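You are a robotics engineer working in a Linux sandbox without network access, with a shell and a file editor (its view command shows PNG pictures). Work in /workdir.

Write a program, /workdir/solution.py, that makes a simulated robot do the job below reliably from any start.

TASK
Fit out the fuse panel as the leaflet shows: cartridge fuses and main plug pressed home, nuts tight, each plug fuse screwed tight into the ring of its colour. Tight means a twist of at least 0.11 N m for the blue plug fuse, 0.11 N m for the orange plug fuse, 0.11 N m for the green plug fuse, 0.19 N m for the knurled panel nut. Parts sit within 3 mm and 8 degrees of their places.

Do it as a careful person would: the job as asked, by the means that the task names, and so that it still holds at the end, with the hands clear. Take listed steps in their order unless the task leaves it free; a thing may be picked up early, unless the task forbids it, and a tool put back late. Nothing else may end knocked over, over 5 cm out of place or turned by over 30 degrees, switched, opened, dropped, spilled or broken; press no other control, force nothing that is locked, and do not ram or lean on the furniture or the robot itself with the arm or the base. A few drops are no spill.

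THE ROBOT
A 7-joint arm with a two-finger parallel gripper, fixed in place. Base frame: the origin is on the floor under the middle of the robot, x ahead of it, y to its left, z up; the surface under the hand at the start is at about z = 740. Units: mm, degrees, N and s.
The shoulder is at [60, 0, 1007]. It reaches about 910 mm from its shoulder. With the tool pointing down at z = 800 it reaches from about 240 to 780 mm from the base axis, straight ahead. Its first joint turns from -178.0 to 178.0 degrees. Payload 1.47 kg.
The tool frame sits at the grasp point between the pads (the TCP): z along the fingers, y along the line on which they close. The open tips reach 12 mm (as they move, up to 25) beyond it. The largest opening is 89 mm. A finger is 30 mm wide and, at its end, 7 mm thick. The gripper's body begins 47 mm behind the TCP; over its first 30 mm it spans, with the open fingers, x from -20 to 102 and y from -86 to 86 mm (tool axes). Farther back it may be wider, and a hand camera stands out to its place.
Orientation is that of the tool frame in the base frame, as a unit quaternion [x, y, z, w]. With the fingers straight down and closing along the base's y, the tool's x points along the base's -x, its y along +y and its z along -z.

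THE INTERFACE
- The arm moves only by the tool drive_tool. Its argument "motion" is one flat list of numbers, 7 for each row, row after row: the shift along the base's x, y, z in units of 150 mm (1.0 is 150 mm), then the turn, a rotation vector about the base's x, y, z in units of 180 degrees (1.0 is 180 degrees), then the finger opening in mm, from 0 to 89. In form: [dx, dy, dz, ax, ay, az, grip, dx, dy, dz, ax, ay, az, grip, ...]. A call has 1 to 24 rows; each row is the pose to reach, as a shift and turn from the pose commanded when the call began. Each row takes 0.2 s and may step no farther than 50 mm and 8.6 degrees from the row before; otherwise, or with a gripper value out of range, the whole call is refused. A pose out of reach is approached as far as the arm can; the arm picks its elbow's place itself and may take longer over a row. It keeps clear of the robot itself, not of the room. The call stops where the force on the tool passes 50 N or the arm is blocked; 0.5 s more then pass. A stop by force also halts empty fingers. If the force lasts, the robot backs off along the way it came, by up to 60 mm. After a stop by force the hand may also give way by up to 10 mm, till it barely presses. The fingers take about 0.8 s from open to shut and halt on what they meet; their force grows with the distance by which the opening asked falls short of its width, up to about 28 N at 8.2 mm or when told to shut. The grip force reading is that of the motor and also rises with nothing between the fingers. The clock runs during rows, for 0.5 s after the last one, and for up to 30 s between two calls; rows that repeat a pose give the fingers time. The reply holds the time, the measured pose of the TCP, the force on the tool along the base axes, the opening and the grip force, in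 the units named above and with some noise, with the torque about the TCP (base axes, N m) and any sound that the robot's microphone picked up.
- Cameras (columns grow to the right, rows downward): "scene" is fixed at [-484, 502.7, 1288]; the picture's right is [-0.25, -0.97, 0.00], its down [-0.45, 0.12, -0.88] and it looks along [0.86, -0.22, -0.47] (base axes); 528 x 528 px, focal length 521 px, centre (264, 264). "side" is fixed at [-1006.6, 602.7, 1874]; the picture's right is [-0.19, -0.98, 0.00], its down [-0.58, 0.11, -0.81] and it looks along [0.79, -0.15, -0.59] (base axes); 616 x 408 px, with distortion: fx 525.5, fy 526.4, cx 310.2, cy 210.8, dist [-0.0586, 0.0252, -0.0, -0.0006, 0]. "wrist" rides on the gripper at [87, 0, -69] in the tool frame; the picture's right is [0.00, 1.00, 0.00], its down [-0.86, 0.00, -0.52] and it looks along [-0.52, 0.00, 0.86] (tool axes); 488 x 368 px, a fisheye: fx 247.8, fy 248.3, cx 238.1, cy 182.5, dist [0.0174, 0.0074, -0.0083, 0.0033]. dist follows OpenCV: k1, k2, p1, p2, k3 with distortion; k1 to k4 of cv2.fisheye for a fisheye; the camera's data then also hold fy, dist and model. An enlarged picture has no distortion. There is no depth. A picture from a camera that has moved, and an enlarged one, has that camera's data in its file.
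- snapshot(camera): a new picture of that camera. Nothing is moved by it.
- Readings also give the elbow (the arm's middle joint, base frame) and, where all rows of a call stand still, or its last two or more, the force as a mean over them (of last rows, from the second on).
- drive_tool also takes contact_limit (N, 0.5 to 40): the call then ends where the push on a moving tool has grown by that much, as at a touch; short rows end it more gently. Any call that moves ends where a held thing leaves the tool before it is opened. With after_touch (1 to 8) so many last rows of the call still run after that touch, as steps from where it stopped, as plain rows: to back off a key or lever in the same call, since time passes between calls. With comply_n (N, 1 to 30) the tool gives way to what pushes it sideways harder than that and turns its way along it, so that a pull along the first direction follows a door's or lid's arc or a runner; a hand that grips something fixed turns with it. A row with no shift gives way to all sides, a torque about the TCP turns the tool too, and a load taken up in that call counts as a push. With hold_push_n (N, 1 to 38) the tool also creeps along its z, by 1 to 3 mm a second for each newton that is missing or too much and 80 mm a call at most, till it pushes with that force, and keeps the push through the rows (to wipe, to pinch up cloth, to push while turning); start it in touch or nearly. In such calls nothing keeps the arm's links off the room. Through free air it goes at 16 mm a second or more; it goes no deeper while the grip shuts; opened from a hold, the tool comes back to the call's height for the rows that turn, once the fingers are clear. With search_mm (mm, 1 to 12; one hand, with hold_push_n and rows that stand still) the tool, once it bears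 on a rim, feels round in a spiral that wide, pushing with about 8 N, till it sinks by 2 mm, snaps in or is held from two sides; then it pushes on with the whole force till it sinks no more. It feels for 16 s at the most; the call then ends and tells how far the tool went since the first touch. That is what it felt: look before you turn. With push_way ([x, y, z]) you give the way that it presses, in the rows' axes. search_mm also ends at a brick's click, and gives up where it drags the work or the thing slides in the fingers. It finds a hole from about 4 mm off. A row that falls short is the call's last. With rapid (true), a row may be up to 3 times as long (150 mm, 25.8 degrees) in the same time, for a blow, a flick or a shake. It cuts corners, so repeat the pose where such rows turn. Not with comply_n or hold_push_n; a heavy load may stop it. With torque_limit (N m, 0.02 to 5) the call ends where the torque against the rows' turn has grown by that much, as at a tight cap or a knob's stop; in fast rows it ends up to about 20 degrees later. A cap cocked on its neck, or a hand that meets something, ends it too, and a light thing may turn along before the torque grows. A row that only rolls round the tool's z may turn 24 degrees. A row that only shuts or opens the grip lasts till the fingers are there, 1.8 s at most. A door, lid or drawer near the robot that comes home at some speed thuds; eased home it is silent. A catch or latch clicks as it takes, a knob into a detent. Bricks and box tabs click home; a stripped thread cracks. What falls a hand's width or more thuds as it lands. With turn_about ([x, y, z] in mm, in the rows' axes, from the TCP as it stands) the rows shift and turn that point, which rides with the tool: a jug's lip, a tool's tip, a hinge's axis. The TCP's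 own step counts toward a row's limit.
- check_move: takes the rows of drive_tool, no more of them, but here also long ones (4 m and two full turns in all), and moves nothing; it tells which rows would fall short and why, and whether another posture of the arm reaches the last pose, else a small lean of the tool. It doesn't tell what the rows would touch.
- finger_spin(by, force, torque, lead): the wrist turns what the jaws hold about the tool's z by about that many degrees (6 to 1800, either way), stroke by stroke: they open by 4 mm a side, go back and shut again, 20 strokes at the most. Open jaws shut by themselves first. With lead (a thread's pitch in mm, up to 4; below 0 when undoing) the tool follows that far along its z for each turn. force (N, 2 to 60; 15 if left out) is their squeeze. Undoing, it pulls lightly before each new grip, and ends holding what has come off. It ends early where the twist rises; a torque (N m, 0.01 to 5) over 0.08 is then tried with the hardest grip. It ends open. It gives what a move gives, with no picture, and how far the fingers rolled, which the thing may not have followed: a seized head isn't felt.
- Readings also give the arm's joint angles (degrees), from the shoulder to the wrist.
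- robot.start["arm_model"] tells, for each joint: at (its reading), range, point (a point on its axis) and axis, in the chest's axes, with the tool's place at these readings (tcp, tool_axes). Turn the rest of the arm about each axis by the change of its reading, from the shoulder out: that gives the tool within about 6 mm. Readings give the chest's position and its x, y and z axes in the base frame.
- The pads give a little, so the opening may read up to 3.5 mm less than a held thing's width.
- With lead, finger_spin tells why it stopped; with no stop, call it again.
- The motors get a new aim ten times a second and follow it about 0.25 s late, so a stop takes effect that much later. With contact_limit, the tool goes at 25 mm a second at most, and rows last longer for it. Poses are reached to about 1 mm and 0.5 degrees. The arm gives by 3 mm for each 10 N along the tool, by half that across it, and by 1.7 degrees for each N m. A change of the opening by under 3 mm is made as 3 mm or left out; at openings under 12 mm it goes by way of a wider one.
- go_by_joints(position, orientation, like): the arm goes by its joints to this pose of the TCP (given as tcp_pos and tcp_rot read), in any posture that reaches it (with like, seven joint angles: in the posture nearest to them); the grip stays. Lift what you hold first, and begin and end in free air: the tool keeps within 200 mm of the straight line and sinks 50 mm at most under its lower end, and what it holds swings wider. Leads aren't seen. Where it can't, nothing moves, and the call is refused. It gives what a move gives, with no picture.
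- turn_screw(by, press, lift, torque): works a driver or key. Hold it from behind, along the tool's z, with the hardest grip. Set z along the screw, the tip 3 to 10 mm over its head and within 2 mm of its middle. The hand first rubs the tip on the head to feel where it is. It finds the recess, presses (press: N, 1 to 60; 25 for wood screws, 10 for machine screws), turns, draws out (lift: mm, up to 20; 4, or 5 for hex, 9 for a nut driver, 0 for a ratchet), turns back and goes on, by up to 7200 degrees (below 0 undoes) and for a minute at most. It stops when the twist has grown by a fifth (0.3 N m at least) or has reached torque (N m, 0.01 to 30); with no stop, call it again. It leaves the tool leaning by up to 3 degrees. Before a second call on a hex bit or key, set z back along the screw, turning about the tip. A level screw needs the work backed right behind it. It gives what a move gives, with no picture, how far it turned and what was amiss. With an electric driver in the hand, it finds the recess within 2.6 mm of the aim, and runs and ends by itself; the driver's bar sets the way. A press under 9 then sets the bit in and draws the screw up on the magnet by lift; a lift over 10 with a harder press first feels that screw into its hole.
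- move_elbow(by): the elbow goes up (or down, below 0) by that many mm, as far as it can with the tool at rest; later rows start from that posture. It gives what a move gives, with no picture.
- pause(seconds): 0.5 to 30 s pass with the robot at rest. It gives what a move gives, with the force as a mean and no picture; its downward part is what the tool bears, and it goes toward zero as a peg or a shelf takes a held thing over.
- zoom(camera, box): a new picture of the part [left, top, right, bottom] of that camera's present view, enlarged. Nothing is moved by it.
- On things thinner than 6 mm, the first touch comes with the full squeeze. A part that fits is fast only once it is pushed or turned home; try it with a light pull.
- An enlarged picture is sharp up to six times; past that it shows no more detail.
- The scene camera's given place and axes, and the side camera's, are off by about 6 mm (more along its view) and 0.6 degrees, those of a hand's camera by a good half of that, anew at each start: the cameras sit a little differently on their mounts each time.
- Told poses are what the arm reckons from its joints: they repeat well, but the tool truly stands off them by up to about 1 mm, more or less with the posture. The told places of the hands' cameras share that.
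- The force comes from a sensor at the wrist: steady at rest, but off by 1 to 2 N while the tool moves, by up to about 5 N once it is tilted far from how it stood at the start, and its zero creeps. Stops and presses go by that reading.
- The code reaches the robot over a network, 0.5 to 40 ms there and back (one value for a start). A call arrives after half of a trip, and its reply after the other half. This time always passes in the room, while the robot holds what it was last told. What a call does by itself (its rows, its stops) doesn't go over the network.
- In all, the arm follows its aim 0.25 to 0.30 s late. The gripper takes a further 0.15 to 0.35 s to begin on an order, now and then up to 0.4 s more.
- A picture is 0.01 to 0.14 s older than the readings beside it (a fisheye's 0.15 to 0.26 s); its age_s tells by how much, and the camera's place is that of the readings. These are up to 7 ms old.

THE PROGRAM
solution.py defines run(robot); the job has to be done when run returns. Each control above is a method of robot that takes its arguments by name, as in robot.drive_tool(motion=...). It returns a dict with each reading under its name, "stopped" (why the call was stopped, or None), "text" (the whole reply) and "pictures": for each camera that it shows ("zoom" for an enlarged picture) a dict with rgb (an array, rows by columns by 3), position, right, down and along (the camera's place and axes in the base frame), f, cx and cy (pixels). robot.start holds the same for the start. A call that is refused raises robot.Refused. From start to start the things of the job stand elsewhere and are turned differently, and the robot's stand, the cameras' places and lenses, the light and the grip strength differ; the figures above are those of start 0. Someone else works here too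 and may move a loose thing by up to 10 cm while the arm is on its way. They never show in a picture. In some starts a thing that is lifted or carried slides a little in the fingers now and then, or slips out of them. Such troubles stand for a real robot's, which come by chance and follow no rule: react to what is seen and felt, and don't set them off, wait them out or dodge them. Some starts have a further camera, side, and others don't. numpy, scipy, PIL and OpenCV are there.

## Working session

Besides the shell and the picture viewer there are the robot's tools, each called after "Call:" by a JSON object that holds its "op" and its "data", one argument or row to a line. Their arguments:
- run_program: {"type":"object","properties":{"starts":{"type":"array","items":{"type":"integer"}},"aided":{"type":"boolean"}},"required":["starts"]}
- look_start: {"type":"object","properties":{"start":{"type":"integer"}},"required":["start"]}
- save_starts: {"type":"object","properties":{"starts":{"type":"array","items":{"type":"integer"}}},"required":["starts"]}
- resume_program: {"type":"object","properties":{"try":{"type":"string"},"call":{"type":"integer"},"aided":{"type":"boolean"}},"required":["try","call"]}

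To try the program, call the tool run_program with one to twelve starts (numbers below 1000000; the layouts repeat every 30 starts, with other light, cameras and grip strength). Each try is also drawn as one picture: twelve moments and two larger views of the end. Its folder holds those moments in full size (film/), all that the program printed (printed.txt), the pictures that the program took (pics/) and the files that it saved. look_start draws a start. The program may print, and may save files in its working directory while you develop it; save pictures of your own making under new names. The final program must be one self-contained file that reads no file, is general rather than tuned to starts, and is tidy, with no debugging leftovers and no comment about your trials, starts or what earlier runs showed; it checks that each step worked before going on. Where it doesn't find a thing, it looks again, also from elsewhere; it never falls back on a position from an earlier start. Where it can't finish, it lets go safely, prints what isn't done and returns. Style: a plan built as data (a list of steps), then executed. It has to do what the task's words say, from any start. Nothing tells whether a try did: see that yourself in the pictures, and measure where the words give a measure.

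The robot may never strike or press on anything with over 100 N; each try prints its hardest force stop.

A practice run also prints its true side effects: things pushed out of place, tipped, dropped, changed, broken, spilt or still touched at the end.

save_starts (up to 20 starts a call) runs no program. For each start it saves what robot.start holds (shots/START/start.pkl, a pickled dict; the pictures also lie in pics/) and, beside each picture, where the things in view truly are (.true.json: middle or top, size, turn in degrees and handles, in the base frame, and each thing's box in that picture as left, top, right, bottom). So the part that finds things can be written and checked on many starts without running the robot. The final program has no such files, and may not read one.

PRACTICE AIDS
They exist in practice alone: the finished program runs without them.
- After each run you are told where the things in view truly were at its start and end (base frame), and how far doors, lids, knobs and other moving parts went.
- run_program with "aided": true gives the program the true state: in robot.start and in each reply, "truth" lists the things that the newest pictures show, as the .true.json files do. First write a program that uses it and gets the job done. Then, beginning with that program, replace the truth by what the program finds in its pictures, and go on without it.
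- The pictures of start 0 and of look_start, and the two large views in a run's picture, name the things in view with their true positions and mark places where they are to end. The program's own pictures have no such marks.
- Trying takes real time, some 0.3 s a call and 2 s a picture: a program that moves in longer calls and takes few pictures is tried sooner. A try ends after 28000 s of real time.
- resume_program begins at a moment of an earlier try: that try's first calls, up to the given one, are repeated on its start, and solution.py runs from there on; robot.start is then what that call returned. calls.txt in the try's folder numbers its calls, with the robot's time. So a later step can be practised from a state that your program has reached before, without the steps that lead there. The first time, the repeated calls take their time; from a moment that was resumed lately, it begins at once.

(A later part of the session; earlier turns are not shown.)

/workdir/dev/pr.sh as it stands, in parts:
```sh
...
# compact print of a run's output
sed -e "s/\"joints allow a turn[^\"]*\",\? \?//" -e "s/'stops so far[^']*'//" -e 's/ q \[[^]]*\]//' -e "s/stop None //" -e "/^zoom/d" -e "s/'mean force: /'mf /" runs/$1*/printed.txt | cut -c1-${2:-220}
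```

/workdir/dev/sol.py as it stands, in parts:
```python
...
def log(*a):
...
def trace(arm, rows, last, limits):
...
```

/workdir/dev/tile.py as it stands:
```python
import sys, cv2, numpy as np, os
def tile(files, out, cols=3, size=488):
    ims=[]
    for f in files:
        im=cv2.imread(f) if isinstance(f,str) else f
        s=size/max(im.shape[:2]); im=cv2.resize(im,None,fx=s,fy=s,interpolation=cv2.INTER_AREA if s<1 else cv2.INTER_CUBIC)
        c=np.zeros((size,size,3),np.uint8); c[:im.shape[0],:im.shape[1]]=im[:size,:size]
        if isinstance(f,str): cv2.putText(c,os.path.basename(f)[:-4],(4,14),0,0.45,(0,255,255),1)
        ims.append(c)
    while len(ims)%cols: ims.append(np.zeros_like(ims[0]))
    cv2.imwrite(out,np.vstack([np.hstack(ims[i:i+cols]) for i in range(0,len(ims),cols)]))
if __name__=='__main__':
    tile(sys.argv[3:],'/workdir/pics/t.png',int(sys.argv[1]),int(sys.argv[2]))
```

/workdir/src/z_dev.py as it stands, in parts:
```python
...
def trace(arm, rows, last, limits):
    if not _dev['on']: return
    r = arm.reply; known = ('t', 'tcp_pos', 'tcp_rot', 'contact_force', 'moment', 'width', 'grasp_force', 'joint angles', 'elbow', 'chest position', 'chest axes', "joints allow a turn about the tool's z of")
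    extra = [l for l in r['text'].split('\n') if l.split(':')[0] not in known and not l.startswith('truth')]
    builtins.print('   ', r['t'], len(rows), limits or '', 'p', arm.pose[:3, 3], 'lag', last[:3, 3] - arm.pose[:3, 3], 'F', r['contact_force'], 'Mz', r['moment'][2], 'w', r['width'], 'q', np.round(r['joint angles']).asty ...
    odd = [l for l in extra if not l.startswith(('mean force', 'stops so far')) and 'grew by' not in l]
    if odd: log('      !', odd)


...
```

```bash
cd /workdir; sed -i "s/and 'grew by' not in l/and 'as much as was asked' not in l/" src/z_dev.py; awk -F/ '$1>=680' runs/011_start11/log.txt | grep -v -e sightings -e ' board ' -e ' block ' -e ' carton ' -e 'as much as' -e 'follow panel' -e ' hover' | cut -c1-150 | awk '/stroke/{n++; if(n>2 && $0~/None/) next} /=====/{n=0} {print}' | sed -e 's/the torque.*//' | head -130
```

```text
684/795   stroke 307.10 left 4.20 z 811.60 [-0.5  0.2 -0.3] twist 0.04 23.10 None
685/797   stroke 9.00 left 4.18 z 811.60 [-0.4  0.3  0. ] twist 0.03 23.10 None
772/998   stroke 183.30 left -0.79 z 806.60 [-0.4  1.1  0.1] twist -0.07 23.10 stopped in row 6: 
772/998     twist -0.09 30.20 [-0.4  1.1  0.1] 806.60
773/999     twist 0.10 32.80 [0.1 0.5 0. ] 806.60
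774/1001     twist 0.14 35.50 [0.6 0.5 0.1] 806.60
775/1003     twist 0.15 38.30 [-1.1 -0.4  0.5] 806.60
776/1005     twist 0.20 41.50 [-0.2  0.1  0.1] 806.60
777/1007     twist 0.16 44.30 [-0.7  0.   0.2] 806.60
778/1009     twist 0.17 47.20 [ 0.5 -0.1  0.1] 806.60
779/1011     twist 0.29 50.00 [ 0.1 -0.4 -0.2] 806.60
780/1014     twist 0.18 52.80 [ 0.2 -0.1  0.4] 806.60
781/1016     twist 0.23 55.70 [-1.4 -0.9  0.6] 806.60
782/1017     twist 0.26 58.80 [0.5 0.8 0.1] 806.20
783/1019     twist 0.24 61.90 [ 0.7  0.7 -0.4] 806.20
784/1020     twist 0.14 64.70 [-1.  -1.2  1.1] 806.20
785/1022     twist 0.16 67.90 [ 0.  -0.4 -0.1] 806.20
786/1023     twist 0.14 70.70 [-0.2 -0.2  0.2] 806.20
787/1025     twist 0.07 73.80 [-1.2 -0.2  0.3] 806.20
788/1026     twist 0.02 76.60 [ 0.  -0.3  0.2] 806.20
789/1028   stroke 3.50 left -0.80 z 806.20 [ 0.1  0.4 -0.2] twist -0.17 23.10 stopped in row 2: 
789/1028     twist -0.19 80.10 [ 0.1  0.4 -0.2] 806.20
790/1029     twist 0.20 82.40 [ 0.2  0.5 -0.2] 806.20
791/1031     twist 0.30 85.20 [ 0.4  0.2 -0.2] 806.20
793/1033     twist 0.20 88.30 [-0.9 -0.6  0.2] 806.20
794/1035     twist 0.23 91.40 [0.4 0.5 0.1] 806.20
795/1036     twist 0.19 94.10 [-0.7 -0.2  0.6] 806.20
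796/1038     twist 0.19 97.30 [ 0.9  0.4 -0.3] 806.20
798/1040     twist 0.12 100.20 [-1.8  0.9 -0.3] 806.20
799/1042     twist 0.10 102.90 [-2.8  0.9  0.3] 806.10
800/1043     twist 0.07 106.00 [-2.6  0.6  0.1] 806.10
801/1045     twist 0.09 108.90 [-3.1 -2.4  0.4] 806.30
802/1047     twist 0.18 111.90 [-3.8 -1.4  0.5] 806.30
803/1049     twist 0.24 114.70 [-3.3 -2.1  0.2] 806.20
804/1050     twist 0.30 117.80 [-2.8 -1.8 -0.2] 806.20
805/1053     twist 0.26 120.90 [-3.4 -1.9  0.1] 806.20
806/1055     twist 0.22 123.70 [-3.2 -2.3 -0.3] 806.20
807/1057     twist 0.21 126.70 [-2.1  0.8  0.1] 806.30
808/1059     twist 0.14 129.80 [-5.6 -2.3  0.8] 806.20
810/1061     twist 0.10 132.90 [-2.2  1.4 -0.3] 806.20
810/1064     twist 0.09 135.70 [-5.6 -1.9 -0.1] 806.10
812/1066     twist 0.04 138.30 [-2.6  1.1  0. ] 806.20
812/1069   stroke 3.20 left -0.81 z 806.20 [-1.3  1.6  0. ] twist -0.16 23.10 stopped in row 2: 
812/1069     twist -0.18 141.50 [-1.3  1.6  0. ] 806.20
814/1073     twist 0.17 144.00 [ 0.5 -0.1 -0.6] 806.20
815/1075     twist 0.28 146.70 [ 2.8 -0.6 -0.2] 806.20
817/1079     twist 0.24 150.10 [ 2.4 -1.4 -0.1] 806.10
818/1081     twist 0.19 152.80 [ 4.1  1.4 -0.3] 806.10
819/1083     twist 0.16 156.10 [ 1.9 -1.7 -0.5] 806.00
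820/1084     twist 0.20 159.20 [ 2.8 -0.3 -0.3] 806.00
821/1087     twist 0.14 161.90 [ 2.2 -1.8 -0.1] 806.00
822/1089     twist 0.12 164.90 [ 2.8 -0.9  0. ] 806.00
823/1091     twist 0.01 168.00 [ 2.6 -1.3 -0.1] 806.00
830/1098   stroke 5.20 left -0.82 z 806.20 [-0.4  0.1  0.5] twist -0.17 23.10 stopped in row 3: 
830/1098     twist -0.19 -149.30 [-0.4  0.1  0.5] 806.20
832/1100     twist 0.18 -147.10 [0.3 0.4 0. ] 806.20
832/1103     twist 0.32 -144.30 [-0.6  0.2  0.2] 806.20
834/1106     twist 0.23 -141.40 [-0.8 -0.4  1. ] 806.10
835/1108     twist 0.20 -138.50 [-0.1  0.8 -0.4] 806.10
836/1111     twist 0.22 -135.50 [ 0.4  0.9 -0.1] 806.10
837/1113     twist 0.17 -132.60 [-0.2  0.1 -0.5] 806.10
838/1114     twist 0.15 -129.70 [-0.1  0.8 -0.2] 806.10
839/1116     twist 0.11 -126.60 [0.2 0.2 0.4] 806.10
840/1118     twist 0.03 -123.60 [-0.2  0.   0.3] 806.10
841/1121   stroke 3.80 left -0.83 z 806.00 [0.2 0.3 0.4] twist -0.21 23.10 stopped in row 2: 
841/1121     twist -0.23 -119.80 [0.2 0.3 0.4] 806.00
842/1123     twist 0.22 -117.80 [-0.2  0.1  0.3] 806.00
843/1125     twist 0.26 -115.00 [-0.9 -0.2  0.7] 806.30
844/1128     twist 0.27 -111.80 [-0.9 -0.8  0.8] 806.30
845/1131     twist 0.21 -109.20 [ 0.6  0.3 -0.3] 806.30
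846/1134     twist 0.19 -106.20 [ 0.   0.4 -0.4] 806.30
847/1137     twist 0.15 -103.20 [0.3 0.3 0.3] 806.10
848/1139     twist 0.12 -100.40 [-0.4 -0.2  0.1] 806.10
849/1142     twist 0.09 -97.30 [ 0.2 -0.1  0. ] 806.00
850/1145     twist 0.08 -94.40 [0.9 1.  0.1] 806.00
851/1148     twist 0.11 -91.40 [0.2 0.2 0.1] 806.00
852/1151     twist 0.16 -88.80 [-0.1 -0.7  0.4] 806.00
853/1154     twist 0.19 -86.10 [-0.3 -0.4  0.4] 806.00
854/1156     twist 0.29 -83.30 [ 3.   3.  -0.2] 806.00
856/1161     twist 0.21 -80.30 [3.4 3.5 0. ] 806.00
857/1164     twist 0.24 -77.50 [2.4 3.7 0.1] 806.00
858/1166     twist 0.16 -74.40 [2.  2.9 0. ] 806.00
859/1169     twist 0.14 -71.00 [ 0.   0.5 -0.1] 806.10
860/1171     twist 0.12 -68.20 [ 1.8  0.3 -0.3] 806.10
861/1174     twist 0.09 -65.20 [ 2.5  3.1 -0.3] 806.10
862/1176     twist 0.03 -62.90 [ 1.7  2.2 -0.2] 806.10
863/1179   stroke 3.30 left -0.84 z 806.10 [ 0.5  0.4 -0.2] twist -0.15 23.10 stopped in row 2: 
863/1179     twist -0.17 -59.60 [ 0.5  0.4 -0.2] 806.10
864/1182     twist 0.23 -57.50 [0.7 0.  0. ] 806.30
865/1184     twist 0.29 -54.50 [0.1 0.  0. ] 806.30
866/1189     twist 0.24 -51.80 [-0.5 -0.5  0.1] 806.30
867/1191     twist 0.25 -48.50 [-0.3  0.2  0.2] 806.30
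868/1192     twist 0.17 -45.90 [ 0.   0.  -0.1] 806.30
869/1194     twist 0.16 -42.80 [ 0.  -0.1  0. ] 806.30
870/1196     twist 0.14 -39.80 [ 0.   0.5 -0.4] 806.30
871/1199     twist 0.11 -36.70 [-0.1  0.1  0.5] 806.30
872/1201     twist 0.04 -33.60 [-0.8  0.3  0.1] 806.30
873/1203   stroke 4.40 left -0.85 z 806.30 [-0.5 -0.2  0. ] twist -0.14 23.10 stopped in row 3: 
873/1203     twist -0.16 -29.20 [-0.5 -0.2  0. ] 806.30
874/1206     twist 0.24 -26.80 [ 0.2 -0.5 -0.3] 806.30
875/1208     twist 0.34 -24.10 [ 0.1 -0.4  0. ] 806.30
877/1213     twist 0.24 -21.00 [-0.1 -0.1  0.1] 806.10
878/1215     twist 0.23 -18.00 [-0.2  0.1  0. ] 806.10
879/1218     twist 0.20 -15.40 [ 0.9 -0.1 -0.3] 806.10
880/1220     twist 0.18 -12.20 [ 0.9  0.4 -0.4] 806.10
881/1223     twist 0.15 -9.60 [0.4 0.6 0.4] 806.10
882/1224     twist 0.08 -6.30 [0.9 2.4 0.1] 806.10
883/1227     twist 0.02 -3.50 [-0.2  0.3 -0.3] 806.10
884/1229   stroke 3.50 left -0.86 z 806.10 [ 0.   0.4 -0.2] twist -0.20 23.10 stopped in row 2: 
884/1229     twist -0.22 0.00 [ 0.   0.4 -0.2] 806.10
885/1232     twist 0.18 2.40 [ 0.4 -0.5  0.2] 806.10
886/1234     twist 0.23 5.10 [-0.2 -0.1 -0.3] 806.10
887/1237     twist 0.26 8.10 [-0.2 -0.3 -0.1] 806.20
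888/1240     twist 0.17 11.20 [-0.7 -0.1  0.1] 806.10
889/1242     twist 0.22 13.80 [-0.1  0.5 -0.2] 806.10
890/1246     twist 0.19 17.10 [ 1.6 -0.2  0.1] 806.10
891/1248     twist 0.15 19.80 [ 0.3 -0.2 -0.3] 806.10
892/1250     twist 0.13 23.10 [ 0.8 -0.3  0.4] 806.10
893/1253     twist 0.06 26.00 [-0.6 -0.2  0.5] 806.10
894/1255     twist 0.10 29.00 [0.  0.2 0. ] 806.10
895/1258     twist 0.19 31.60 [-0.3 -0.3 -0.2] 806.10
896/1261     twist 0.30 34.50 [ 0.6  0.3 -0.1] 806.10
898/1265     twist 0.27 37.30 [0.2 0.1 0. ] 805.70
898/1267     twist 0.20 40.80 [-1.  -2.9  0. ] 805.70
899/1270     twist 0.17 43.60 [ 0.1 -0.7  0.3] 805.70
900/1272     twist 0.15 46.70 [-0.5 -3.5  0.6] 805.70
901/1274     twist 0.16 49.40 [-0.7 -2.1  0. ] 805.60
902/1277     twist 0.11 52.60 [-0.2 -4.  -0.3] 805.60
904/1279     twist 0.06 55.80 [ 0.6 -3.1  0.1] 805.50
905/1281     twist 0.08 58.70 [-0.5 -3.2  0.5] 805.70
```

```bash
cd /workdir; ls runs/011_start0/pics | head -8; python3 dev/tile.py 3 488 $(ls runs/011_start0/pics/*wrist.png | sed -n 2p) $(ls runs/011_start7/pics/*wrist.png | sed -n 2p) $(ls runs/011_start11/pics/*wrist.png | sed -n 2p)
```

```text
000_scene.json
000_scene.png
000_side.json
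000_side.png
000_wrist.json
000_wrist.png
008_wrist.json
008_wrist.png
```

View /workdir/pics/t.png

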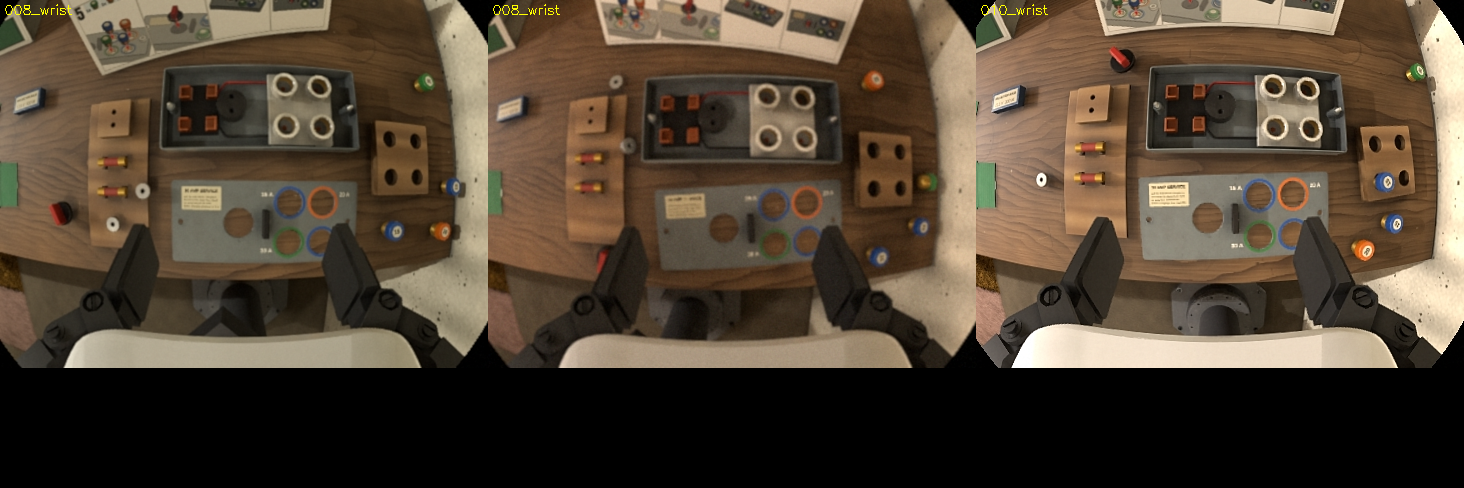

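```bash
cd /workdir; cat > dev/lg.sh <<'E'
#!/bin/bash
# lg.sh RUN [from] [to] : compact log
awk -F/ -v a=${2:-0} -v b=${3:-99999} '$1>=a && $1<=b' /workdir/runs/$1/log.txt | grep -v -e sightings -e ' board ' -e ' block ' -e ' carton ' -e 'as much as' -e 'follow panel 0.[5-9]' -e 'follow panel 1' -e ' hover 0.[6-9]' -e ' hover 1' -e '>> done' -e ' wall ' | sed -e 's/stopped in row.*/STOP/' -e 's#^\([0-9]*\)/[0-9]*#\1#' -e 's/  */ /g' -e 's/\[ /[/g' -e 's/ \]/]/g' | awk '/stroke/{n++; if(n>1 && $0~/None/) next} /=====/{n=0} $2=="twist"{tw=tw" "$3; next} {if(tw!=""){print "   tw" substr(tw,1,150); tw=""} print}' | cut -c1-${4:-170}
E
chmod +x dev/lg.sh; dev/lg.sh 011_start11 1080
```

```text
1084 felt (-1, 0) height 7.91 side [0.24 0.08] [-0.28 -0.59] [0.1 0.5 -0.3]
1088 felt (0, 1) height 8.11 side [-0.11 -0.52] [-0.18 -0.39] [0. -1.4 0.8]
1094 felt (0, -1) height 9.11 side [0.44 -0.06] [0.02 -0.89] [-0.1 -0.1 0.1]
1100 felt (2, 0) height 11.81 side [0.86 -0.13] [1.22 1.61] [-0.2 -0.6 0.3]
1105 felt (-2, 0) height 9.61 side [0.17 0.85] [-0.78 -1.19] [0.1 -0.1 0.4]
1110 felt (1, 1) height 12.01 side [0.36 -0.19] [-0.38 0.91] [-0.2 -0.1 1.]
1114 felt (-1, -1) height 10.01 side [-0.53 0.41] [0.12 -0.79] [-0.2 -0.1 0.]
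1118 felt (1, -1) height 11.91 side [-0.38 0.06] [0.62 0.71] [0.2 -0.3 0.4]
1123 felt (-1, 1) height 10.91 side [0.51 0.25] [0.02 -0.89] [2. 2.4 0.1]
1126 in hand nut 0.79 [-0.68 -0.2 2.72 0.44 -2.6 0.2] held [-3.84 -0.18 28.77] at [135.7 -1.3 74.1] tilt 2.8 err [0.5 0.9 4.1] t0
1126 in hand nut 0.80 [-1.49 -0.56 3.11 -1.45 0.17 -0.56] held [-4.25 -0.24 29.3] at [135.7 -1.5 73.4] tilt 1.5 err [0.3 0.7 3.4] t0
1131 felt (0, 0) height 7.61 side [0.33 0.21] [0.23 0.11] [-0.2 0. -0.3]
1135 felt (1, 0) height 7.71 side [-0.01 0.24] [0.53 0.11] [0.3 -0.2 -0.6]
1140 felt (-1, 0) height 8.61 side [-0.34 -0.62] [-0.07 -0.89] [0.7 0.4 0.5]
1142 ! ['STOP
1142 >> nut 2: the nut did not get over its seat
1142 ===== nut 2 2
1171 inspect 0.83 [0.51 8.9 1.07] [-0.3 0.41 8.9] at [136.7 0.4 53.2] tilt 1.1 err [0.6 -0. 3.2] t0
1171 grip cost 3.90 onward -7.84 width 23.70 gap 16 pitch 10.00 posture [588.56 -140.29 9.09 6.15]
1188 in hand nut 0.99 [0.46 -0.14 -0.34 -0.49 -0.64 0.09] held [0.96 -0.11 21.17] at [137. -0.4 77.7] tilt 0.7 err [0.2 0.3 2.7] t1
1192 felt (0, 0) height 7.33 side [-0.19 -0.29] [-0.29 0.01] [-0.3 0. 0.3]
1197 felt (1, 0) height 7.13 side [0.71 -0.1] [-0.49 0.01] [-0.1 -0.5 0.5]
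1213 stroke 295.90 left 7.96 z 814.90 [0.8 -0.2 0.2] twist -0.02 23.10 None
1286 stroke 197.10 left 2.98 z 809.80 [-0.4 -0.6 0.2] twist -0.04 23.10 STOP
   tw -0.05 0.11 0.11 0.19 0.18 0.17 0.21 0.28 0.23 0.27 0.24 0.19 0.17 0.14 0.08 0.06
1301 stroke 3.00 left 2.97 z 809.40 [1.3 -0.6 -0.3] twist -0.07 23.10 STOP
   tw -0.08 0.21 0.29 0.22 0.19 0.22 0.18 0.14 0.12 0.05
1312 stroke 4.30 left 2.95 z 809.50 [-0.1 -0.3 0.5] twist -0.11 23.10 STOP
   tw -0.12 0.25 0.27 0.17 0.20 0.19 0.16 0.10 0.08 0.07 0.10 0.21 0.28 0.27 0.23 0.22 0.15 0.16 0.12 0.07
1338 stroke 6.30 left 2.94 z 809.70 [-0.4 0.6 0.1] twist -0.15 23.10 STOP
   tw -0.16 0.22 0.28 0.22 0.20 0.18 0.18 0.14 0.09 0.05
1349 stroke 4.30 left 2.93 z 809.40 [0.7 0.8 -0.5] twist -0.12 23.10 STOP
   tw -0.13 0.20 0.34 0.23 0.19 0.17 0.16 0.16 0.09 0.02
1360 stroke 3.70 left 2.92 z 809.20 [-0.2 -0.6 0.3] twist -0.16 23.10 STOP
   tw -0.17 0.20 0.31 0.28 0.21 0.14 0.19 0.11 0.10 0.05
1371 stroke 5.50 left 2.90 z 809.10 [-1.2 -0.1 0.] twist -0.04 23.10 STOP
   tw -0.05 0.23 0.21 0.22 0.20 0.18 0.18 0.13 0.10 0.00
1381 stroke 3.20 left 2.89 z 809.20 [-1.2 -0.2 0.4] twist -0.11 23.10 STOP
   tw -0.12 0.23 0.34 0.24 0.19 0.17 0.18 0.12 0.05
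1390 stroke 9.20 left 2.87 z 809.00 [-0.9 0.5 -0.1] twist -0.01 23.10 STOP
   tw -0.02 0.25 0.22 0.20 0.17 0.17 0.03
1397 stroke 12.60 left 2.83 z 809.00 [-0.4 0.9 0.4] twist -0.03 23.50 STOP
   tw -0.04 0.27 0.24 0.23 0.17 0.17 0.12 0.08 0.07 0.13 0.24 0.32 0.24 0.21 0.22 0.16 0.11 0.09 0.02
1416 stroke 3.00 left 2.82 z 808.60 [-0.8 0.6 0.3] twist -0.17 23.10 STOP
   tw -0.18 0.23 0.27 0.28 0.22 0.19 0.18 0.16 0.12 0.08 0.08 0.19 0.23 0.30 0.24 0.22 0.20 0.17 0.10 0.10 0.06 0.18 0.22 0.32
1453 inspect 0.84 [0.13 2.58 2.21] [-0.11 -0.08 2.58] at [136.9 -0.1 46.9] tilt 2.2 err [0.4 0. 2.9] t0
1453 >> nut 2: the nut does not sit right
1453 ===== nut 2 3
1482 inspect 0.81 [0.1 2.71 0.42] [0.1 -0.01 2.71] at [137.1 -0. 47.] tilt 0.4 err [0.6 -0.3 3.] t0
1495 stroke 2.40 left 2.70 z 808.80 [-1. 0.8 -0.2] twist -0.19 24.10 STOP
   tw -0.19 0.12 0.09 0.11 0.22 0.28 0.28 0.25 0.20 0.19 0.14 0.12 0.10 0.08 0.19 0.29 0.31 0.17 0.24 0.18 0.19 0.12 0.10 0.02
1520 stroke 4.00 left 2.69 z 808.50 [-2.3 -0.8 0.3] twist -0.07 23.10 STOP
   tw -0.07 0.28 0.28 0.22 0.20 0.22 0.18 0.13 0.06 0.04
1530 stroke 3.40 left 2.68 z 808.40 [-1.3 0.6 0.1] twist -0.07 23.10 STOP
   tw -0.07 0.26 0.28 0.27 0.19 0.15 0.10 0.14 0.08 0.08 0.18 0.28 0.33 0.28 0.21 0.21 0.15 0.14 0.07 0.06 0.15 0.23 0.34 0.27 0.22
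1557 stroke 49.10 left 2.54 z 807.80 [-0.7 0.3 -0.2] twist -0.04 23.50 STOP
   tw -0.04 0.26 0.25 0.23 0.18 0.15 0.11 0.04
1565 stroke 3.70 left 2.53 z 807.50 [-0.2 0.5 0.2] twist -0.13 23.10 STOP
   tw -0.13 0.28 0.36
1579 inspect 0.81 [0.15 1.54 0.98] [-0.05 -0.15 1.54] at [137. -0.1 45.8] tilt 1.0 err [0.5 -0.1 1.8] t0
1579 ===== plug fuse 1 0
1581 ring {'blue': np.float32(1.0), 'orange': np.float32(0.0), 'green': np.float32(0.0)}
1584 examine blue plug fuse 0.92 at [257.9 -179.9 19.1] tilt 0.4 err [0.2 -0.4 1.1] t0
1588 examine blue plug fuse 0.95 at [258.2 -179.5 20.2] tilt 0.2 err [0.8 -0.3 2.2] t0
1588 grip cost 3.59 onward -3.25 width 32.90 gap 16 pitch 10.00 posture [491.56 80.42 10.03 9.91]
1610 in hand blue plug fuse 0.89 [0.42 -0.32 -0.12 -0.07 0.21 0.01] held [1.77 -0.3 30.63] at [34.5 31. 78.3] tilt 0.3 err [0.9 -0.3 2.3] t0
1617 felt (0, 0) height 5.14 side [-0.35 -0.22] [0.15 -0.22] [-0.3 0.4 0.9]
1634 stroke 314.10 left 3.90 z 809.80 [2.4 -0.8 1.8] twist 0.01 32.60 None
1645 stroke 208.40 left 1.82 z 807.40 [-0.1 -1.1 0.6] twist -0.15 32.30 STOP
   tw -0.15 0.17 0.19 0.19 0.20
1660 inspect 0.61 [0.29 1.88 0.55] [0.28 0.06 1.88] at [35.3 32.1 36.9] tilt 0.5 err [0.9 -0.3 1.9] t0
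1660 ===== plug fuse 2 0
1662 ring {'blue': np.float32(0.0), 'orange': np.float32(0.9871975), 'green': np.float32(0.0)}
1665 examine orange plug fuse 0.96 at [196.4 -220.3 19.4] tilt 0.2 err [0.7 -0.1 1.4] t0
1668 examine orange plug fuse 0.95 at [196.5 -220.4 19.2] tilt 0.2 err [0.7 -0.3 1.2] t0
1668 grip cost 2.98 onward -3.69 width 32.90 gap 16 pitch 10.00 posture [417.3 -95.17 10.16 10.11]
1685 in hand orange plug fuse 0.74 [0.68 -0.02 -0.2 0.11 -0.15 -0.02] held [2.51 -0.04 30.95] at [90. 31.4 78.2] tilt 0.3 err [0.8 0.1 2.2] t0
1691 felt (0, 0) height 5.29 side [-0.23 -0.31] [-0.03 0.09] [-0.9 0.2 0.5]
1711 stroke 307.90 left 3.93 z 809.70 [-2.5 3.7 1.2] twist -0.02 32.60 None
1723 stroke 220.30 left 1.72 z 807.00 [-2.5 1.7 0.3] twist -0.18 32.60 STOP
   tw -0.18 0.17 0.20
1736 inspect 0.66 [0.15 1.63 0.47] [0.1 -0.11 1.63] at [90.1 31.9 36.6] tilt 0.5 err [0.2 0.6 1.6] t0
1736 ===== plug fuse 3 0
1738 ring {'blue': np.float32(0.0), 'orange': np.float32(0.0), 'green': np.float32(1.0)}
1742 examine green plug fuse 0.94 at [348.7 111.7 20.4] tilt 0.2 err [1.4 0.3 2.4] t0
1746 examine green plug fuse 0.93 at [348.5 111.6 21.] tilt 0.0 err [1.3 0.3 3.] t0
1746 grip cost 40.97 onward 5.79 width 32.90 gap 16 pitch 40.00 posture [636.08 5.62 39.99 2.77]
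1767 in hand green plug fuse 0.79 [-0.52 -0.52 0.49 0.12 0.59 0.1] held [-8.18 -0.56 28.13] at [35.3 -32.3 77.3] tilt 0.8 err [-0. -0.4 0.3] t1
1774 felt (0, 0) height 3.96 side [-0.3 0.54] [0.1 -0.16] [-0.3 0.5 -0.1]
1793 stroke 294.10 left 2.57 z 808.30 [0.1 0.5 2.9] twist 0.02 32.30 None
1806 stroke 83.80 left 0.38 z 805.90 [-0.3 1.6 -0.7] twist -0.15 32.30 STOP
   tw -0.15 0.17 0.19
1818 inspect 0.78 [0.55 1.24 0.23] [0.1 -0.54 1.24] at [35.1 -32.5 36.2] tilt 0.2 err [1.1 -0.3 1.2] t0
1818 ===== plug fuse 4 0
1820 ring {'blue': np.float32(1.0), 'orange': np.float32(0.0), 'green': np.float32(0.0)}
1823 examine blue plug fuse 0.73 at [225.1 -108.1 27.2] tilt 0.5 err [0.6 0.2 1.2] t0
1828 examine blue plug fuse 0.74 at [225.7 -108.5 28.1] tilt 0.4 err [0.7 -0.4 2.1] t0
1828 grip cost -12.92 onward -13.42 width 32.90 gap 16 pitch 0.00 posture [534.27 18.76 0.4 0.04]
1849 in hand blue plug fuse 0.85 [0.79 -0.02 3.9 0.05 0.11 -0.] held [0.36 -0.03 34.65] at [89.6 -32.5 74.3] tilt 0.1 err [0.3 -0.1 1.3] t0
1849 in hand blue plug fuse 0.86 [0.7 -0.02 4.01 0.08 0.12 -0.] held [0.28 -0.04 34.76] at [89.6 -32.5 74.1] tilt 0.1 err [0.4 -0.1 1.1] t0
1856 felt (0, 0) height 5.06 side [0.21 0.15] [0.21 -0.15] [-0.1 0.7 0.2]
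1873 stroke 285.80 left 3.69 z 809.90 [1.8 -0.7 3.1] twist 0.02 32.60 None
1884 stroke 222.20 left 1.37 z 806.60 [-0.3 -1. -0.2] twist -0.16 32.60 STOP
   tw -0.15 0.18 0.21
1897 inspect 0.76 [0.24 1.54 0.22] [-0.21 -0.13 1.54] at [89.8 -32.1 36.5] tilt 0.2 err [0.7 0.6 1.5] t0
1897 ===== main plug 0
1901 examine main plug 0.82 at [-207.7 88.3 22.5] tilt 1.8 err [-0.1 1.2 0.5] t0
1906 examine main plug 0.86 at [-207. 88. 23.8] tilt 0.2 err [0.2 0.5 1.8] t0
1906 grip cost 50.42 onward 8.54 width 42.60 gap 16 pitch 30.00 posture [605.71 3.11 29.84 1.35]
1922 in hand main plug 0.86 [-0.22 -0.24 -0.14 0.58 0.95 0.24] held [0.84 -0.24 18.15] at [-44.7 0.3 82.3] tilt 0.9 err [0.5 0.3 1.3] t0
1927 felt (0, 0) height 9.21 side [-0.16 -0.11] [0.14 0.49] [-0.4 -0.1 0.5]
1945 ! ['heard: snap']
1950 pressed 22 height 1.49
1959 inspect 0.68 [0.46 0.85 1.04] [0.46 -0. 0.85] at [-44.5 -0. 45.9] tilt 1.0 err [1. 0.2 0.9] t0
```

```bash
cd /workdir; dev/lg.sh 011_start6 0 | head -90
```

```text
0 ===== cartridge fuse 1 0
0 cover roughly 0.42 [425. 155. 743.] 126.00
18 search panel 0.44 [541.74 281.84 770.]
32 search panel 0.45 [538.91 281.69 770.]
47 calibrated 0.82 [-4.13 4.63 8.06 -0.08 0.23 0.05] [532.83 279.87 739.71] -44.79
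47 cover 0.45 0.83 [8.9 -169.56 1.18 -0.1 -0.07 173.81]
59 examine cartridge fuse 0.96 at [-249.4 -56. 20.8] tilt 89.8 err [-0.5 0.5 -0.2] t8
63 examine cartridge fuse 0.97 at [-249.4 -56. 20.9] tilt 90.0 err [-0.6 0.5 -0.1] t8
63 grip cost -0.08 onward -1.75 width 13.70 gap 16 pitch 90.00 posture [413.79 -76.76 0.02 0.02]
80 in hand cartridge fuse 0.97 [-0.05 0.46 -0.18 -0. -0.17 -0.06] held [-0.55 0.46 22.39] at [-96.7 26.9 56.] tilt 89.7 err [-0.8 0.5 0.] t8
85 felt (0, 0) height 6.37 side [0.4 0.67] [0.1 -0.33] [0.3 0.1 0.3]
97 ! ['heard: snap']
99 pressed 15 height -0.81
108 inspect 0.80 [0.63 -0.48 0.13] [0.58 -0.25 -0.48] at [-96. 25.8 22.5] tilt 89.9 err [-0.8 -0. -0.5] t22
108 ===== cartridge fuse 2 0
111 examine cartridge fuse 0.96 at [-249.8 -103.3 20.8] tilt 89.8 err [-0.9 -0. -0.2] t9
115 examine cartridge fuse 0.85 at [-249.6 -103.2 20.1] tilt 90.0 err [-0.7 -0.1 -0.9] t9
115 grip cost -0.43 onward -1.80 width 13.70 gap 16 pitch 90.00 posture [367.94 104.2 0.01 0.01]
135 in hand cartridge fuse 0.97 [-0.3 0.73 -0.7 -0. -0.52 -0.7] held [0.33 0.73 21.69] at [-96.3 -25.7 56.9] tilt 90.5 err [-0.4 0.6 -0.1] t9
139 felt (0, 0) height 6.89 side [0.01 -0.07] [0.81 0.03] [0.9 0.4 -0.5]
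144 felt (1, 0) height 9.19 side [-0.56 0.29] [-1.19 1.23] [-0.1 -0.2 0.3]
149 felt (-1, 0) height 5.99 side [-0.72 -0.32] [0.71 -0.07] [0.5 -0.1 -0.4]
162 ! ['heard: snap']
164 pressed 15 height -0.91
173 inspect 0.77 [0.73 0.55 0.2] [0.18 0.71 0.55] at [-96.4 -25.4 23.5] tilt 89.9 err [-0.9 0.5 0.5] t1
173 ===== cover 0
180 examine cover 0.75 at [7.1 -170.1 -0.3] tilt 0.2 err [-0.8 -0.2 0.] t0
180 grip cost 18.57 onward 12.80 width 10 gap 16 pitch 0.00 posture [314.96 -16.2 0.16 0.16]
201 in hand cover 0.90 [-0.9 -0.89 -0.13 -0.03 -0.15 -0.32] held [-1.55 -4.38 30.55] at [1.1 0.6 69.4] tilt 0.1 err [-0.2 0.5 -1.3] t0
207 felt (0, 0) height -0.37 side [-0.48 0.07] [0.22 0.07] [0.2 0.5 -2.2]
218 examine cover 0.89 at [-0.4 -0.2 33.8] tilt 0.2 err [-0.8 0. 0.1] t0
218 ===== nut 1 0
222 examine nut 0.84 at [-261.5 125.2 6.8] tilt 1.0 err [-0.7 0. -0.2] t0
228 examine nut 0.91 at [-261.2 125.2 7.2] tilt 0.6 err [-0.5 -0.1 0.2] t0
228 grip cost -11.80 onward -13.51 width 23.70 gap 16 pitch 0.00 posture [592.59 -11.13 0.56 0.56]
237 >> nut 1: the fingers met something
237 ===== nut 1 1
264 inspect 0.09 [3.48 7.05 1.56] [-1.05 3.31 7.05] at [-138.1 3.3 51.4] tilt 1.6 err [2.7 -174.5 44.4] t0
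267 examine nut 0.98 at [-339.4 -92.4 7.8] tilt 1.5 err [-0.5 -0.4 0.8] t0
270 examine nut 0.95 at [-339.2 -92.3 7.4] tilt 1.1 err [-0.3 -0.4 0.4] t0
270 grip cost -11.32 onward -13.53 width 23.70 gap 16 pitch 0.00 posture [408.91 -70.83 1.13 1.06]
286 in hand nut 0.19 [8.93 0.7 6.67 0.02 -1.37 0.] held [9.07 0.7 27.8] at [-143.3 -6.5 70.1] tilt 2.0 err [-9.9 0.3 -6.9] t0
286 in hand nut 0.64 [2.62 0.25 -4.39 -1.15 -10.09 0.03] held [2.28 0.31 16.72] at [-138.4 -2. 81.2] tilt 10.7 err [-3.3 -0. 4.2] t0
288 in hand nut 0.67 [-0. -0.41 0.53 0.11 1.05 -0.01] held [2.26 -0.1 17.21] at [-136.9 -0.7 76.8] tilt 0.9 err [-2.8 -0.1 4.8] t11
292 felt (0, 0) height 10.83 side [-0.8 0.17] [-0.8 0.17] [-1. -0.3 -0.7]
298 felt (1, 0) height 10.93 side [-0.2 -0.23] [-1.2 -0.23] [-0.3 -0.1 -0.3]
302 felt (-1, 0) height 10.83 side [-0.8 0.18] [0.1 0.17] [-1.2 -0.1 -0.7]
308 felt (0, 1) height 10.83 side [0.01 0.47] [-0.2 -0.23] [-0.6 0.4 -0.7]
313 felt (0, -1) height 10.93 side [0.2 -1.03] [0.2 -0.13] [0.2 -0.9 -0.2]
317 felt (2, 0) height 10.93 side [0.6 -0.23] [-1.2 -0.23] [0.7 -0.4 0.]
322 felt (-2, 0) height 13.23 side [0.1 0.28] [1.4 0.17] [0.1 -0.1 -0.5]
326 felt (1, 1) height 10.93 side [-0.59 0.17] [-1.5 -0.73] [-0.5 0.3 -0.6]
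330 felt (-1, -1) height 13.43 side [0.3 -0.32] [1.2 0.37] [0. -0.2 -0.2]
335 felt (1, -1) height 11.33 side [-0.3 -0.73] [-1.2 0.17] [0. -0.4 -0.5]
339 felt (-1, 1) height 13.73 side [0.61 0.68] [1.4 -0.03] [-0.2 -0.6 0.2]
342 in hand nut 0.83 [-0.88 0.17 3.84 0.07 -3.6 0.09] held [1.42 0.07 21.19] at [-137.1 -0.5 72.2] tilt 4.0 err [-1.1 -0.3 0.2] t0
342 in hand nut 0.86 [-1.29 0.18 4.47 0.22 -2.7 0.09] held [1. 0.08 21.78] at [-136.8 -0.3 71.5] tilt 3.1 err [-0.8 -0.3 -0.5] t0
347 felt (0, 0) height 6.80 side [0.37 0.01] [-0.13 0.31] [-0.2 -0.3 -0.4]
365 stroke 306.70 left 5.71 z 811.20 [-1.2 2.5 -0.5] twist 0.01 23.10 None
365 >> nut 1: the wrist does not turn
365 ===== nut 1 2
398 inspect 0.11 [4.77 -2.16 4.44] [-0.19 4.77 -2.16] at [-137.2 4.8 42.1] tilt 4.4 err [3. 3.6 -7.9] t0
400 ! ['out of reach, approached as far as the arm can: row 4 (row 4: joint 1 at its end (1 is at the shoulder); short by 24.0 mm and 3.0 degrees)']
400 >> nut 1: the nut is not where it was seen
400 ===== nut 1 3
427 inspect 0.91 [1.77 6.96 0.35] [-1.77 0. 6.96] at [-138.8 0. 51.3] tilt 0.3 err [0.7 -0. 1.3] t0
442 stroke 288.40 left 6.16 z 812.60 [-3. 3.4 -0.3] twist 0.01 23.10 None
502 stroke 232.10 left 1.85 z 809.00 [0.1 2.4 -0.6] twist -0.08 23.10 STOP
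   tw -0.08 0.19 0.17 0.26 0.24 0.34 0.29 0.24 0.21 0.19 0.13 0.16 0.09 0.07 0.12 0.20 0.23 0.25 0.24 0.21 0.19 0.17 0.10 0.09 0.09
529 stroke 2.70 left 1.85 z 808.60 [-0.1 -0.1 -0.2] twist -0.03 23.10 STOP
   tw -0.03 0.26 0.28 0.23 0.14 0.16 0.13 0.10 0.09 0.10
545 stroke 2.20 left 1.84 z 808.40 [0.1 0.8 -0.7] twist -0.11 23.10 STOP
   tw -0.11 0.22 0.29 0.22 0.24 0.20 0.15 0.13 0.09 0.04
555 stroke 5.10 left 1.83 z 808.40 [-0.2 0.7 -0.6] twist -0.05 23.10 STOP
   tw -0.05 0.26 0.34 0.21 0.21 0.21 0.13 0.16 0.12 0.01
566 stroke 3.80 left 1.82 z 808.30 [0. 0.2 -0.4] twist -0.14 23.10 STOP
   tw -0.14 0.26 0.27 0.25 0.23 0.21 0.15 0.16 0.10 0.04
575 stroke 4.70 left 1.80 z 808.00 [-0.2 0.7 -0.6] twist -0.06 23.10 STOP
   tw -0.06 0.27 0.33 0.26 0.23 0.17 0.18 0.12 0.07 0.02
586 stroke 3.70 left 1.79 z 808.00 [-0.4 0.6 -0.3] twist -0.15 23.10 STOP
   tw -0.15 0.26 0.30
599 inspect 0.93 [0.43 1.58 1.46] [0.41 0.15 1.58] at [-136.6 0.1 45.9] tilt 1.5 err [-0.4 0.1 1.9] t0
599 ===== nut 2 0
601 ! ['out of reach, approached as far as the arm can: row 5 (row 5: joint 1 at its end (1 is at the shoulder); short by 22.0 mm and 2.0 degrees)']
606 examine nut 0.10 at [335.3 -202.6 10.4] tilt 88.4 err [192.7 -475.9 -33.6] t0
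609 examine nut 0.29 at [282.3 -321. 23.] tilt 39.5 err [71.8 -522.8 -21.] t0
609 >> nut 2: the nut is not where it was seen
609 ===== nut 2 1
638 inspect 0.09 [2.82 17.82 2.49] [2.82 -0.03 17.82] at [139.8 -0. 62.1] tilt 2.5 err [195. -194.1 18.1] t0
642 examine nut 0.00 at [284.1 -294.9 -1.4] tilt 72.8 err [89.7 -505.1 -45.4] t0
```

```bash
cd /workdir; cat > dev/tr.sh <<'E'
#!/bin/bash
# tr.sh RUN from to : compact trace
awk -v a=$2 -v b=$3 '{t=$1; sub(/\/.*/,"",t); if(t+0>0) T=t+0} T>=a && T<=b' /workdir/runs/$1/trace.txt | grep -v -e cam-reading -e sightings -e '  ! ' | sed -e "s/\"stopped in row \([0-9]*\)[^\"]*\"/STOP\1/" -e "s/'stops so far[^']*'//" -e "s/'mean force[^']*'//" -e 's/  */ /g' -e 's/\[ /[/g' -e 's/ \]/]/g' -e 's/\[\]//' -e "s/'contact_limit'/c/" -e "s/'torque_limit'/t/" -e 's/, / /g' | cut -c1-${4:-190}
E
chmod +x dev/tr.sh; dev/tr.sh 011_start6 228 240; echo; dev/tr.sh 011_start6 342 366; grep -o '^ *[0-9.]* .* q \[[^]]*\]' runs/011_start6/trace.txt | awk 'NR%14==0' | sed -e 's/^ *\([0-9.]*\) .* q /\1 /' | tr -s ' ' | head -28 | paste - - -
```

```text
228/289 examine nut 0.91 at [-261.2 125.2 7.2] tilt 0.6 err [-0.5 -0.1 0.2] t0
228/289 grip cost -11.80 onward -13.51 width 23.70 gap 16 pitch 0.00 posture [592.59 -11.13 0.56 0.56]
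 229.7 1 p [426.1 541.2 835.6] lag [0.31 0.48 0.23] F [-0.1 0.2 -0.5] Mz 0.0 w 39.6 q [42 35 17 97 -16 35 6] 
 231.5 6 p [436.3 551.5 823.8] lag [-0.18 1.01 0.27] F [0.0 0.2 -0.4] Mz 0.0 w 39.6 q [44 50 18 70 -15 63 -4] 
232/293 hover 0.91 [-0.05 -0.18 0.05]
 233.5 3 {c: 5} p [435.5 553.5 791.4] lag [0.1 0. -0.] F [0.1 0.3 -0.5] Mz 0.01 w 39.6 q [45 53 17 70 -15 60 -4] 
 235.3 6 {c: 4} p [435.7 552.5 776.4] lag [0.06 0.07 -0.28] F [0.1 0.6 -0.2] Mz 0.0 w 39.6 q [45 53 17 71 -16 58 -4] 
 236.7 5 {c: 4} p [435.6 552.9 775.5] lag [0.06 -0.23 -6.65] F [0.0 0.4 -0.2] Mz 0.0 w 39.6 q [45 53 17 71 -16 57 -3] [STOP4]
237/298 >> nut 1: the fingers met something
237/298 ===== nut 1 1
 237.7 2 p [435.7 552.7 775.5] lag [-0.1 0.2 0.] F [0.0 0.2 -0.4] Mz 0.0 w 39.6 q [45 54 17 70 -15 58 -4] 
 240.0 2 {c: 12} p [436.2 552.2 819.5] lag [-0.25 0.63 -0.] F [0.2 0.0 -0.6] Mz 0.01 w 39.6 q [44 50 18 69 -15 63 -4] 

 342.3 4 p [440.4 376.1 832.9] lag [0.75 0.42 0.85] F [0.4 0.0 -0.9] Mz 0.0 w 23.1 q [51 27 -10 103 11 58 -144] 
342/460 in hand nut 0.83 [-0.88 0.17 3.84 0.07 -3.6 0.09] held [1.42 0.07 21.19] at [-137.1 -0.5 72.2] tilt 4.0 err [-1.1 -0.3 0.2] t0
342/461 in hand nut 0.86 [-1.29 0.18 4.47 0.22 -2.7 0.09] held [1. 0.08 21.78] at [-136.8 -0.3 71.5] tilt 3.1 err [-0.8 -0.3 -0.5] t0
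342/462 follow panel 0.90 [-0.13 -0.39 -0.32 0.05 0.03 0.06]
 343.7 2 p [440.7 375.6 823.5] lag [1.18 0.8 0.35] F [-0.1 -0.1 -0.7] Mz 0.0 w 23.1 q [50 29 -9 102 13 59 -146] 
 344.5 1 p [441.6 376. 819.5] lag [0.72 0.79 0.35] F [-0.3 -0.2 -1.0] Mz 0.01 w 23.1 q [49 30 -8 101 13 60 -146] 
 345.3 1 p [441.5 376. 816.3] lag [0.35 0.77 0.55] F [-0.3 -0.2 -0.8] Mz 0.0 w 23.1 q [49 30 -8 101 13 59 -146] 
 346.9 12 {c: 3.5} p [441. 376.3 812.] lag [0.48 0.46 -10.25] F [-0.2 -0.3 -0.4] Mz -0.02 w 23.1 q [49 30 -8 101 13 59 -146] [STOP5]
347/468 felt (0 0) height 6.80 side [0.37 0.01] [-0.13 0.31] [-0.2 -0.3 -0.4]
 348.6 1 p [441. 376.3 811.9] lag [0. 0. 0.1] F [0.0 -0.3 -0.5] Mz 0.0 w 30.3 q [49 30 -8 101 13 59 -146] 
 350.9 2 {c: 12} p [447.7 376.4 855.5] lag [-0.27 0.36 -0.16] F [-0.2 -0.5 -0.8] Mz -0.01 w 30.3 q [48 27 -8 98 12 65 -145] 
 351.7 1 p [447.6 376.4 855.3] lag [-0.17 0.36 0.04] F [0.0 -0.2 -0.4] Mz 0.0 w 30.3 q [48 27 -8 98 12 65 -145] 
 353.5 6 p [435.4 375.3 848.4] lag [0.39 0.46 -0.65] F [-0.3 0.1 -0.8] Mz 0.0 w 30.3 q [49 19 -4 113 2 48 -166] 
 354.7 2 {c: 5} p [435.8 376.2 833.3] lag [0.38 0.01 0.8] F [0.1 0.2 -0.5] Mz -0.01 w 30.3 q [49 21 -4 113 2 46 -166] 
 356.2 5 {c: 4} p [436.4 376.3 821.1] lag [-0.23 -0.53 -0.55] F [0.1 0.2 -0.4] Mz 0.01 w 30.3 q [48 23 -4 113 2 45 -167] 
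 358.0 6 {c: 4} p [435.8 375.4 812.2] lag [-0.24 -0.17 0.01] F [-0.1 0.2 -0.3] Mz 0.0 w 30.3 q [48 23 -3 113 2 43 -167] 
 359.2 1 p [435.5 376. 812.4] lag [0.06 -0.77 -0.19] F [-0.3 1.7 -0.5] Mz 0.01 w 23.1 q [50 23 -6 114 4 43 -168] 
 361.6 9 {t: 0.1} p [435.1 375.5 811.5] lag [0.46 -0.28 0.26] F [-1.0 0.9 -0.4] Mz -0.02 w 23.1 q [76 28 -34 112 21 46 -20] 
 363.9 9 {t: 0.1} p [435.5 376.1 811.2] lag [0.06 -0.88 0.12] F [-0.7 2.5 -0.5] Mz 0.02 w 23.1 q [98 42 -61 111 46 55 123] 
 364.8 1 {t: 0.1} p [435.6 376. 811.2] lag [-0.04 -0.78 0.07] F [-1.2 2.5 -0.5] Mz 0.01 w 23.1 q [100 44 -63 110 48 57 139] 
365/487 stroke 306.70 left 5.71 z 811.20 [-1.2 2.5 -0.5] twist 0.01 23.10 None
365/487 >> nut 1: the wrist does not turn
365/487 ===== nut 1 2
 365.8 2 p [435.6 375.9 811.2] lag [-0.04 -0.68 0.07] F [-1.0 2.6 -0.7] Mz -0.01 w 23.1 q [100 44 -63 110 48 57 139] 
47.3 [ 34 18 1 105 0 58 -99]	82.6 [ 37 29 5 107 -3 44 -92]	102.8 [ 35 26 6 105 -4 49 -92]
135.8 [ 30 21 10 120 -6 40 -90]	150.2 [ 30 22 11 120 -6 38 -90]	169.7 [ 28 14 14 118 -4 49 -95]
203.0 [ 46 26 -17 108 10 47 159]	236.7 [ 45 53 17 71 -16 57 -3]	272.2 [ 92 16 -23 122 9 45 -17]
295.6 [ 54 28 -13 104 13 56 -146]	309.1 [ 53 29 -12 104 13 57 -145]	321.6 [ 52 29 -11 103 12 56 -145]
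333.5 [ 52 28 -10 104 12 55 -145]	348.6 [ 49 30 -8 101 13 59 -146]	371.1 [102 40 -68 109 43 61 142]
407.5 [161 -60 -59 134 -78 82 80]	439.6 [162 -85 -86 107 -84 93 49]	465.8 [162 -83 -88 107 -82 90 150]
490.0 [162 -83 -87 107 -82 91 151]	508.4 [162 -85 -86 107 -84 92 88]	521.9 [162 -84 -87 107 -83 91 126]
535.4 [162 -81 -89 107 -81 89 168]	551.3 [ 162 -88 -84 107 -86 95 -136]	564.7 [162 -88 -85 107 -86 94 -95]
578.0 [162 -85 -86 107 -84 92 -54]	593.4 [162 -81 -83 106 -79 94 -24]	630.8 [162 -36 -69 124 -67 62 76]
673.1 [ 143 -31 -120 113 -42 41 105]		
```

```bash
cd /workdir; ls runs/011_start6/d*nut.jpg | head -14; python3 dev/tile.py 4 370 $(ls runs/011_start6/d*nut.jpg | sed -n '3p;7p;8p;9p;10p;11p;12p;13p')
```

```text
runs/011_start6/d025_222_nut.jpg
runs/011_start6/d026_228_nut.jpg
runs/011_start6/d027_232_nut.jpg
runs/011_start6/d031_264_nut.jpg
runs/011_start6/d032_267_nut.jpg
runs/011_start6/d033_270_nut.jpg
runs/011_start6/d034_275_nut.jpg
runs/011_start6/d035_286_nut.jpg
runs/011_start6/d036_286_nut.jpg
runs/011_start6/d039_288_nut.jpg
runs/011_start6/d042_342_nut.jpg
runs/011_start6/d043_342_nut.jpg
runs/011_start6/d049_398_nut.jpg
runs/011_start6/d053_427_nut.jpg
```

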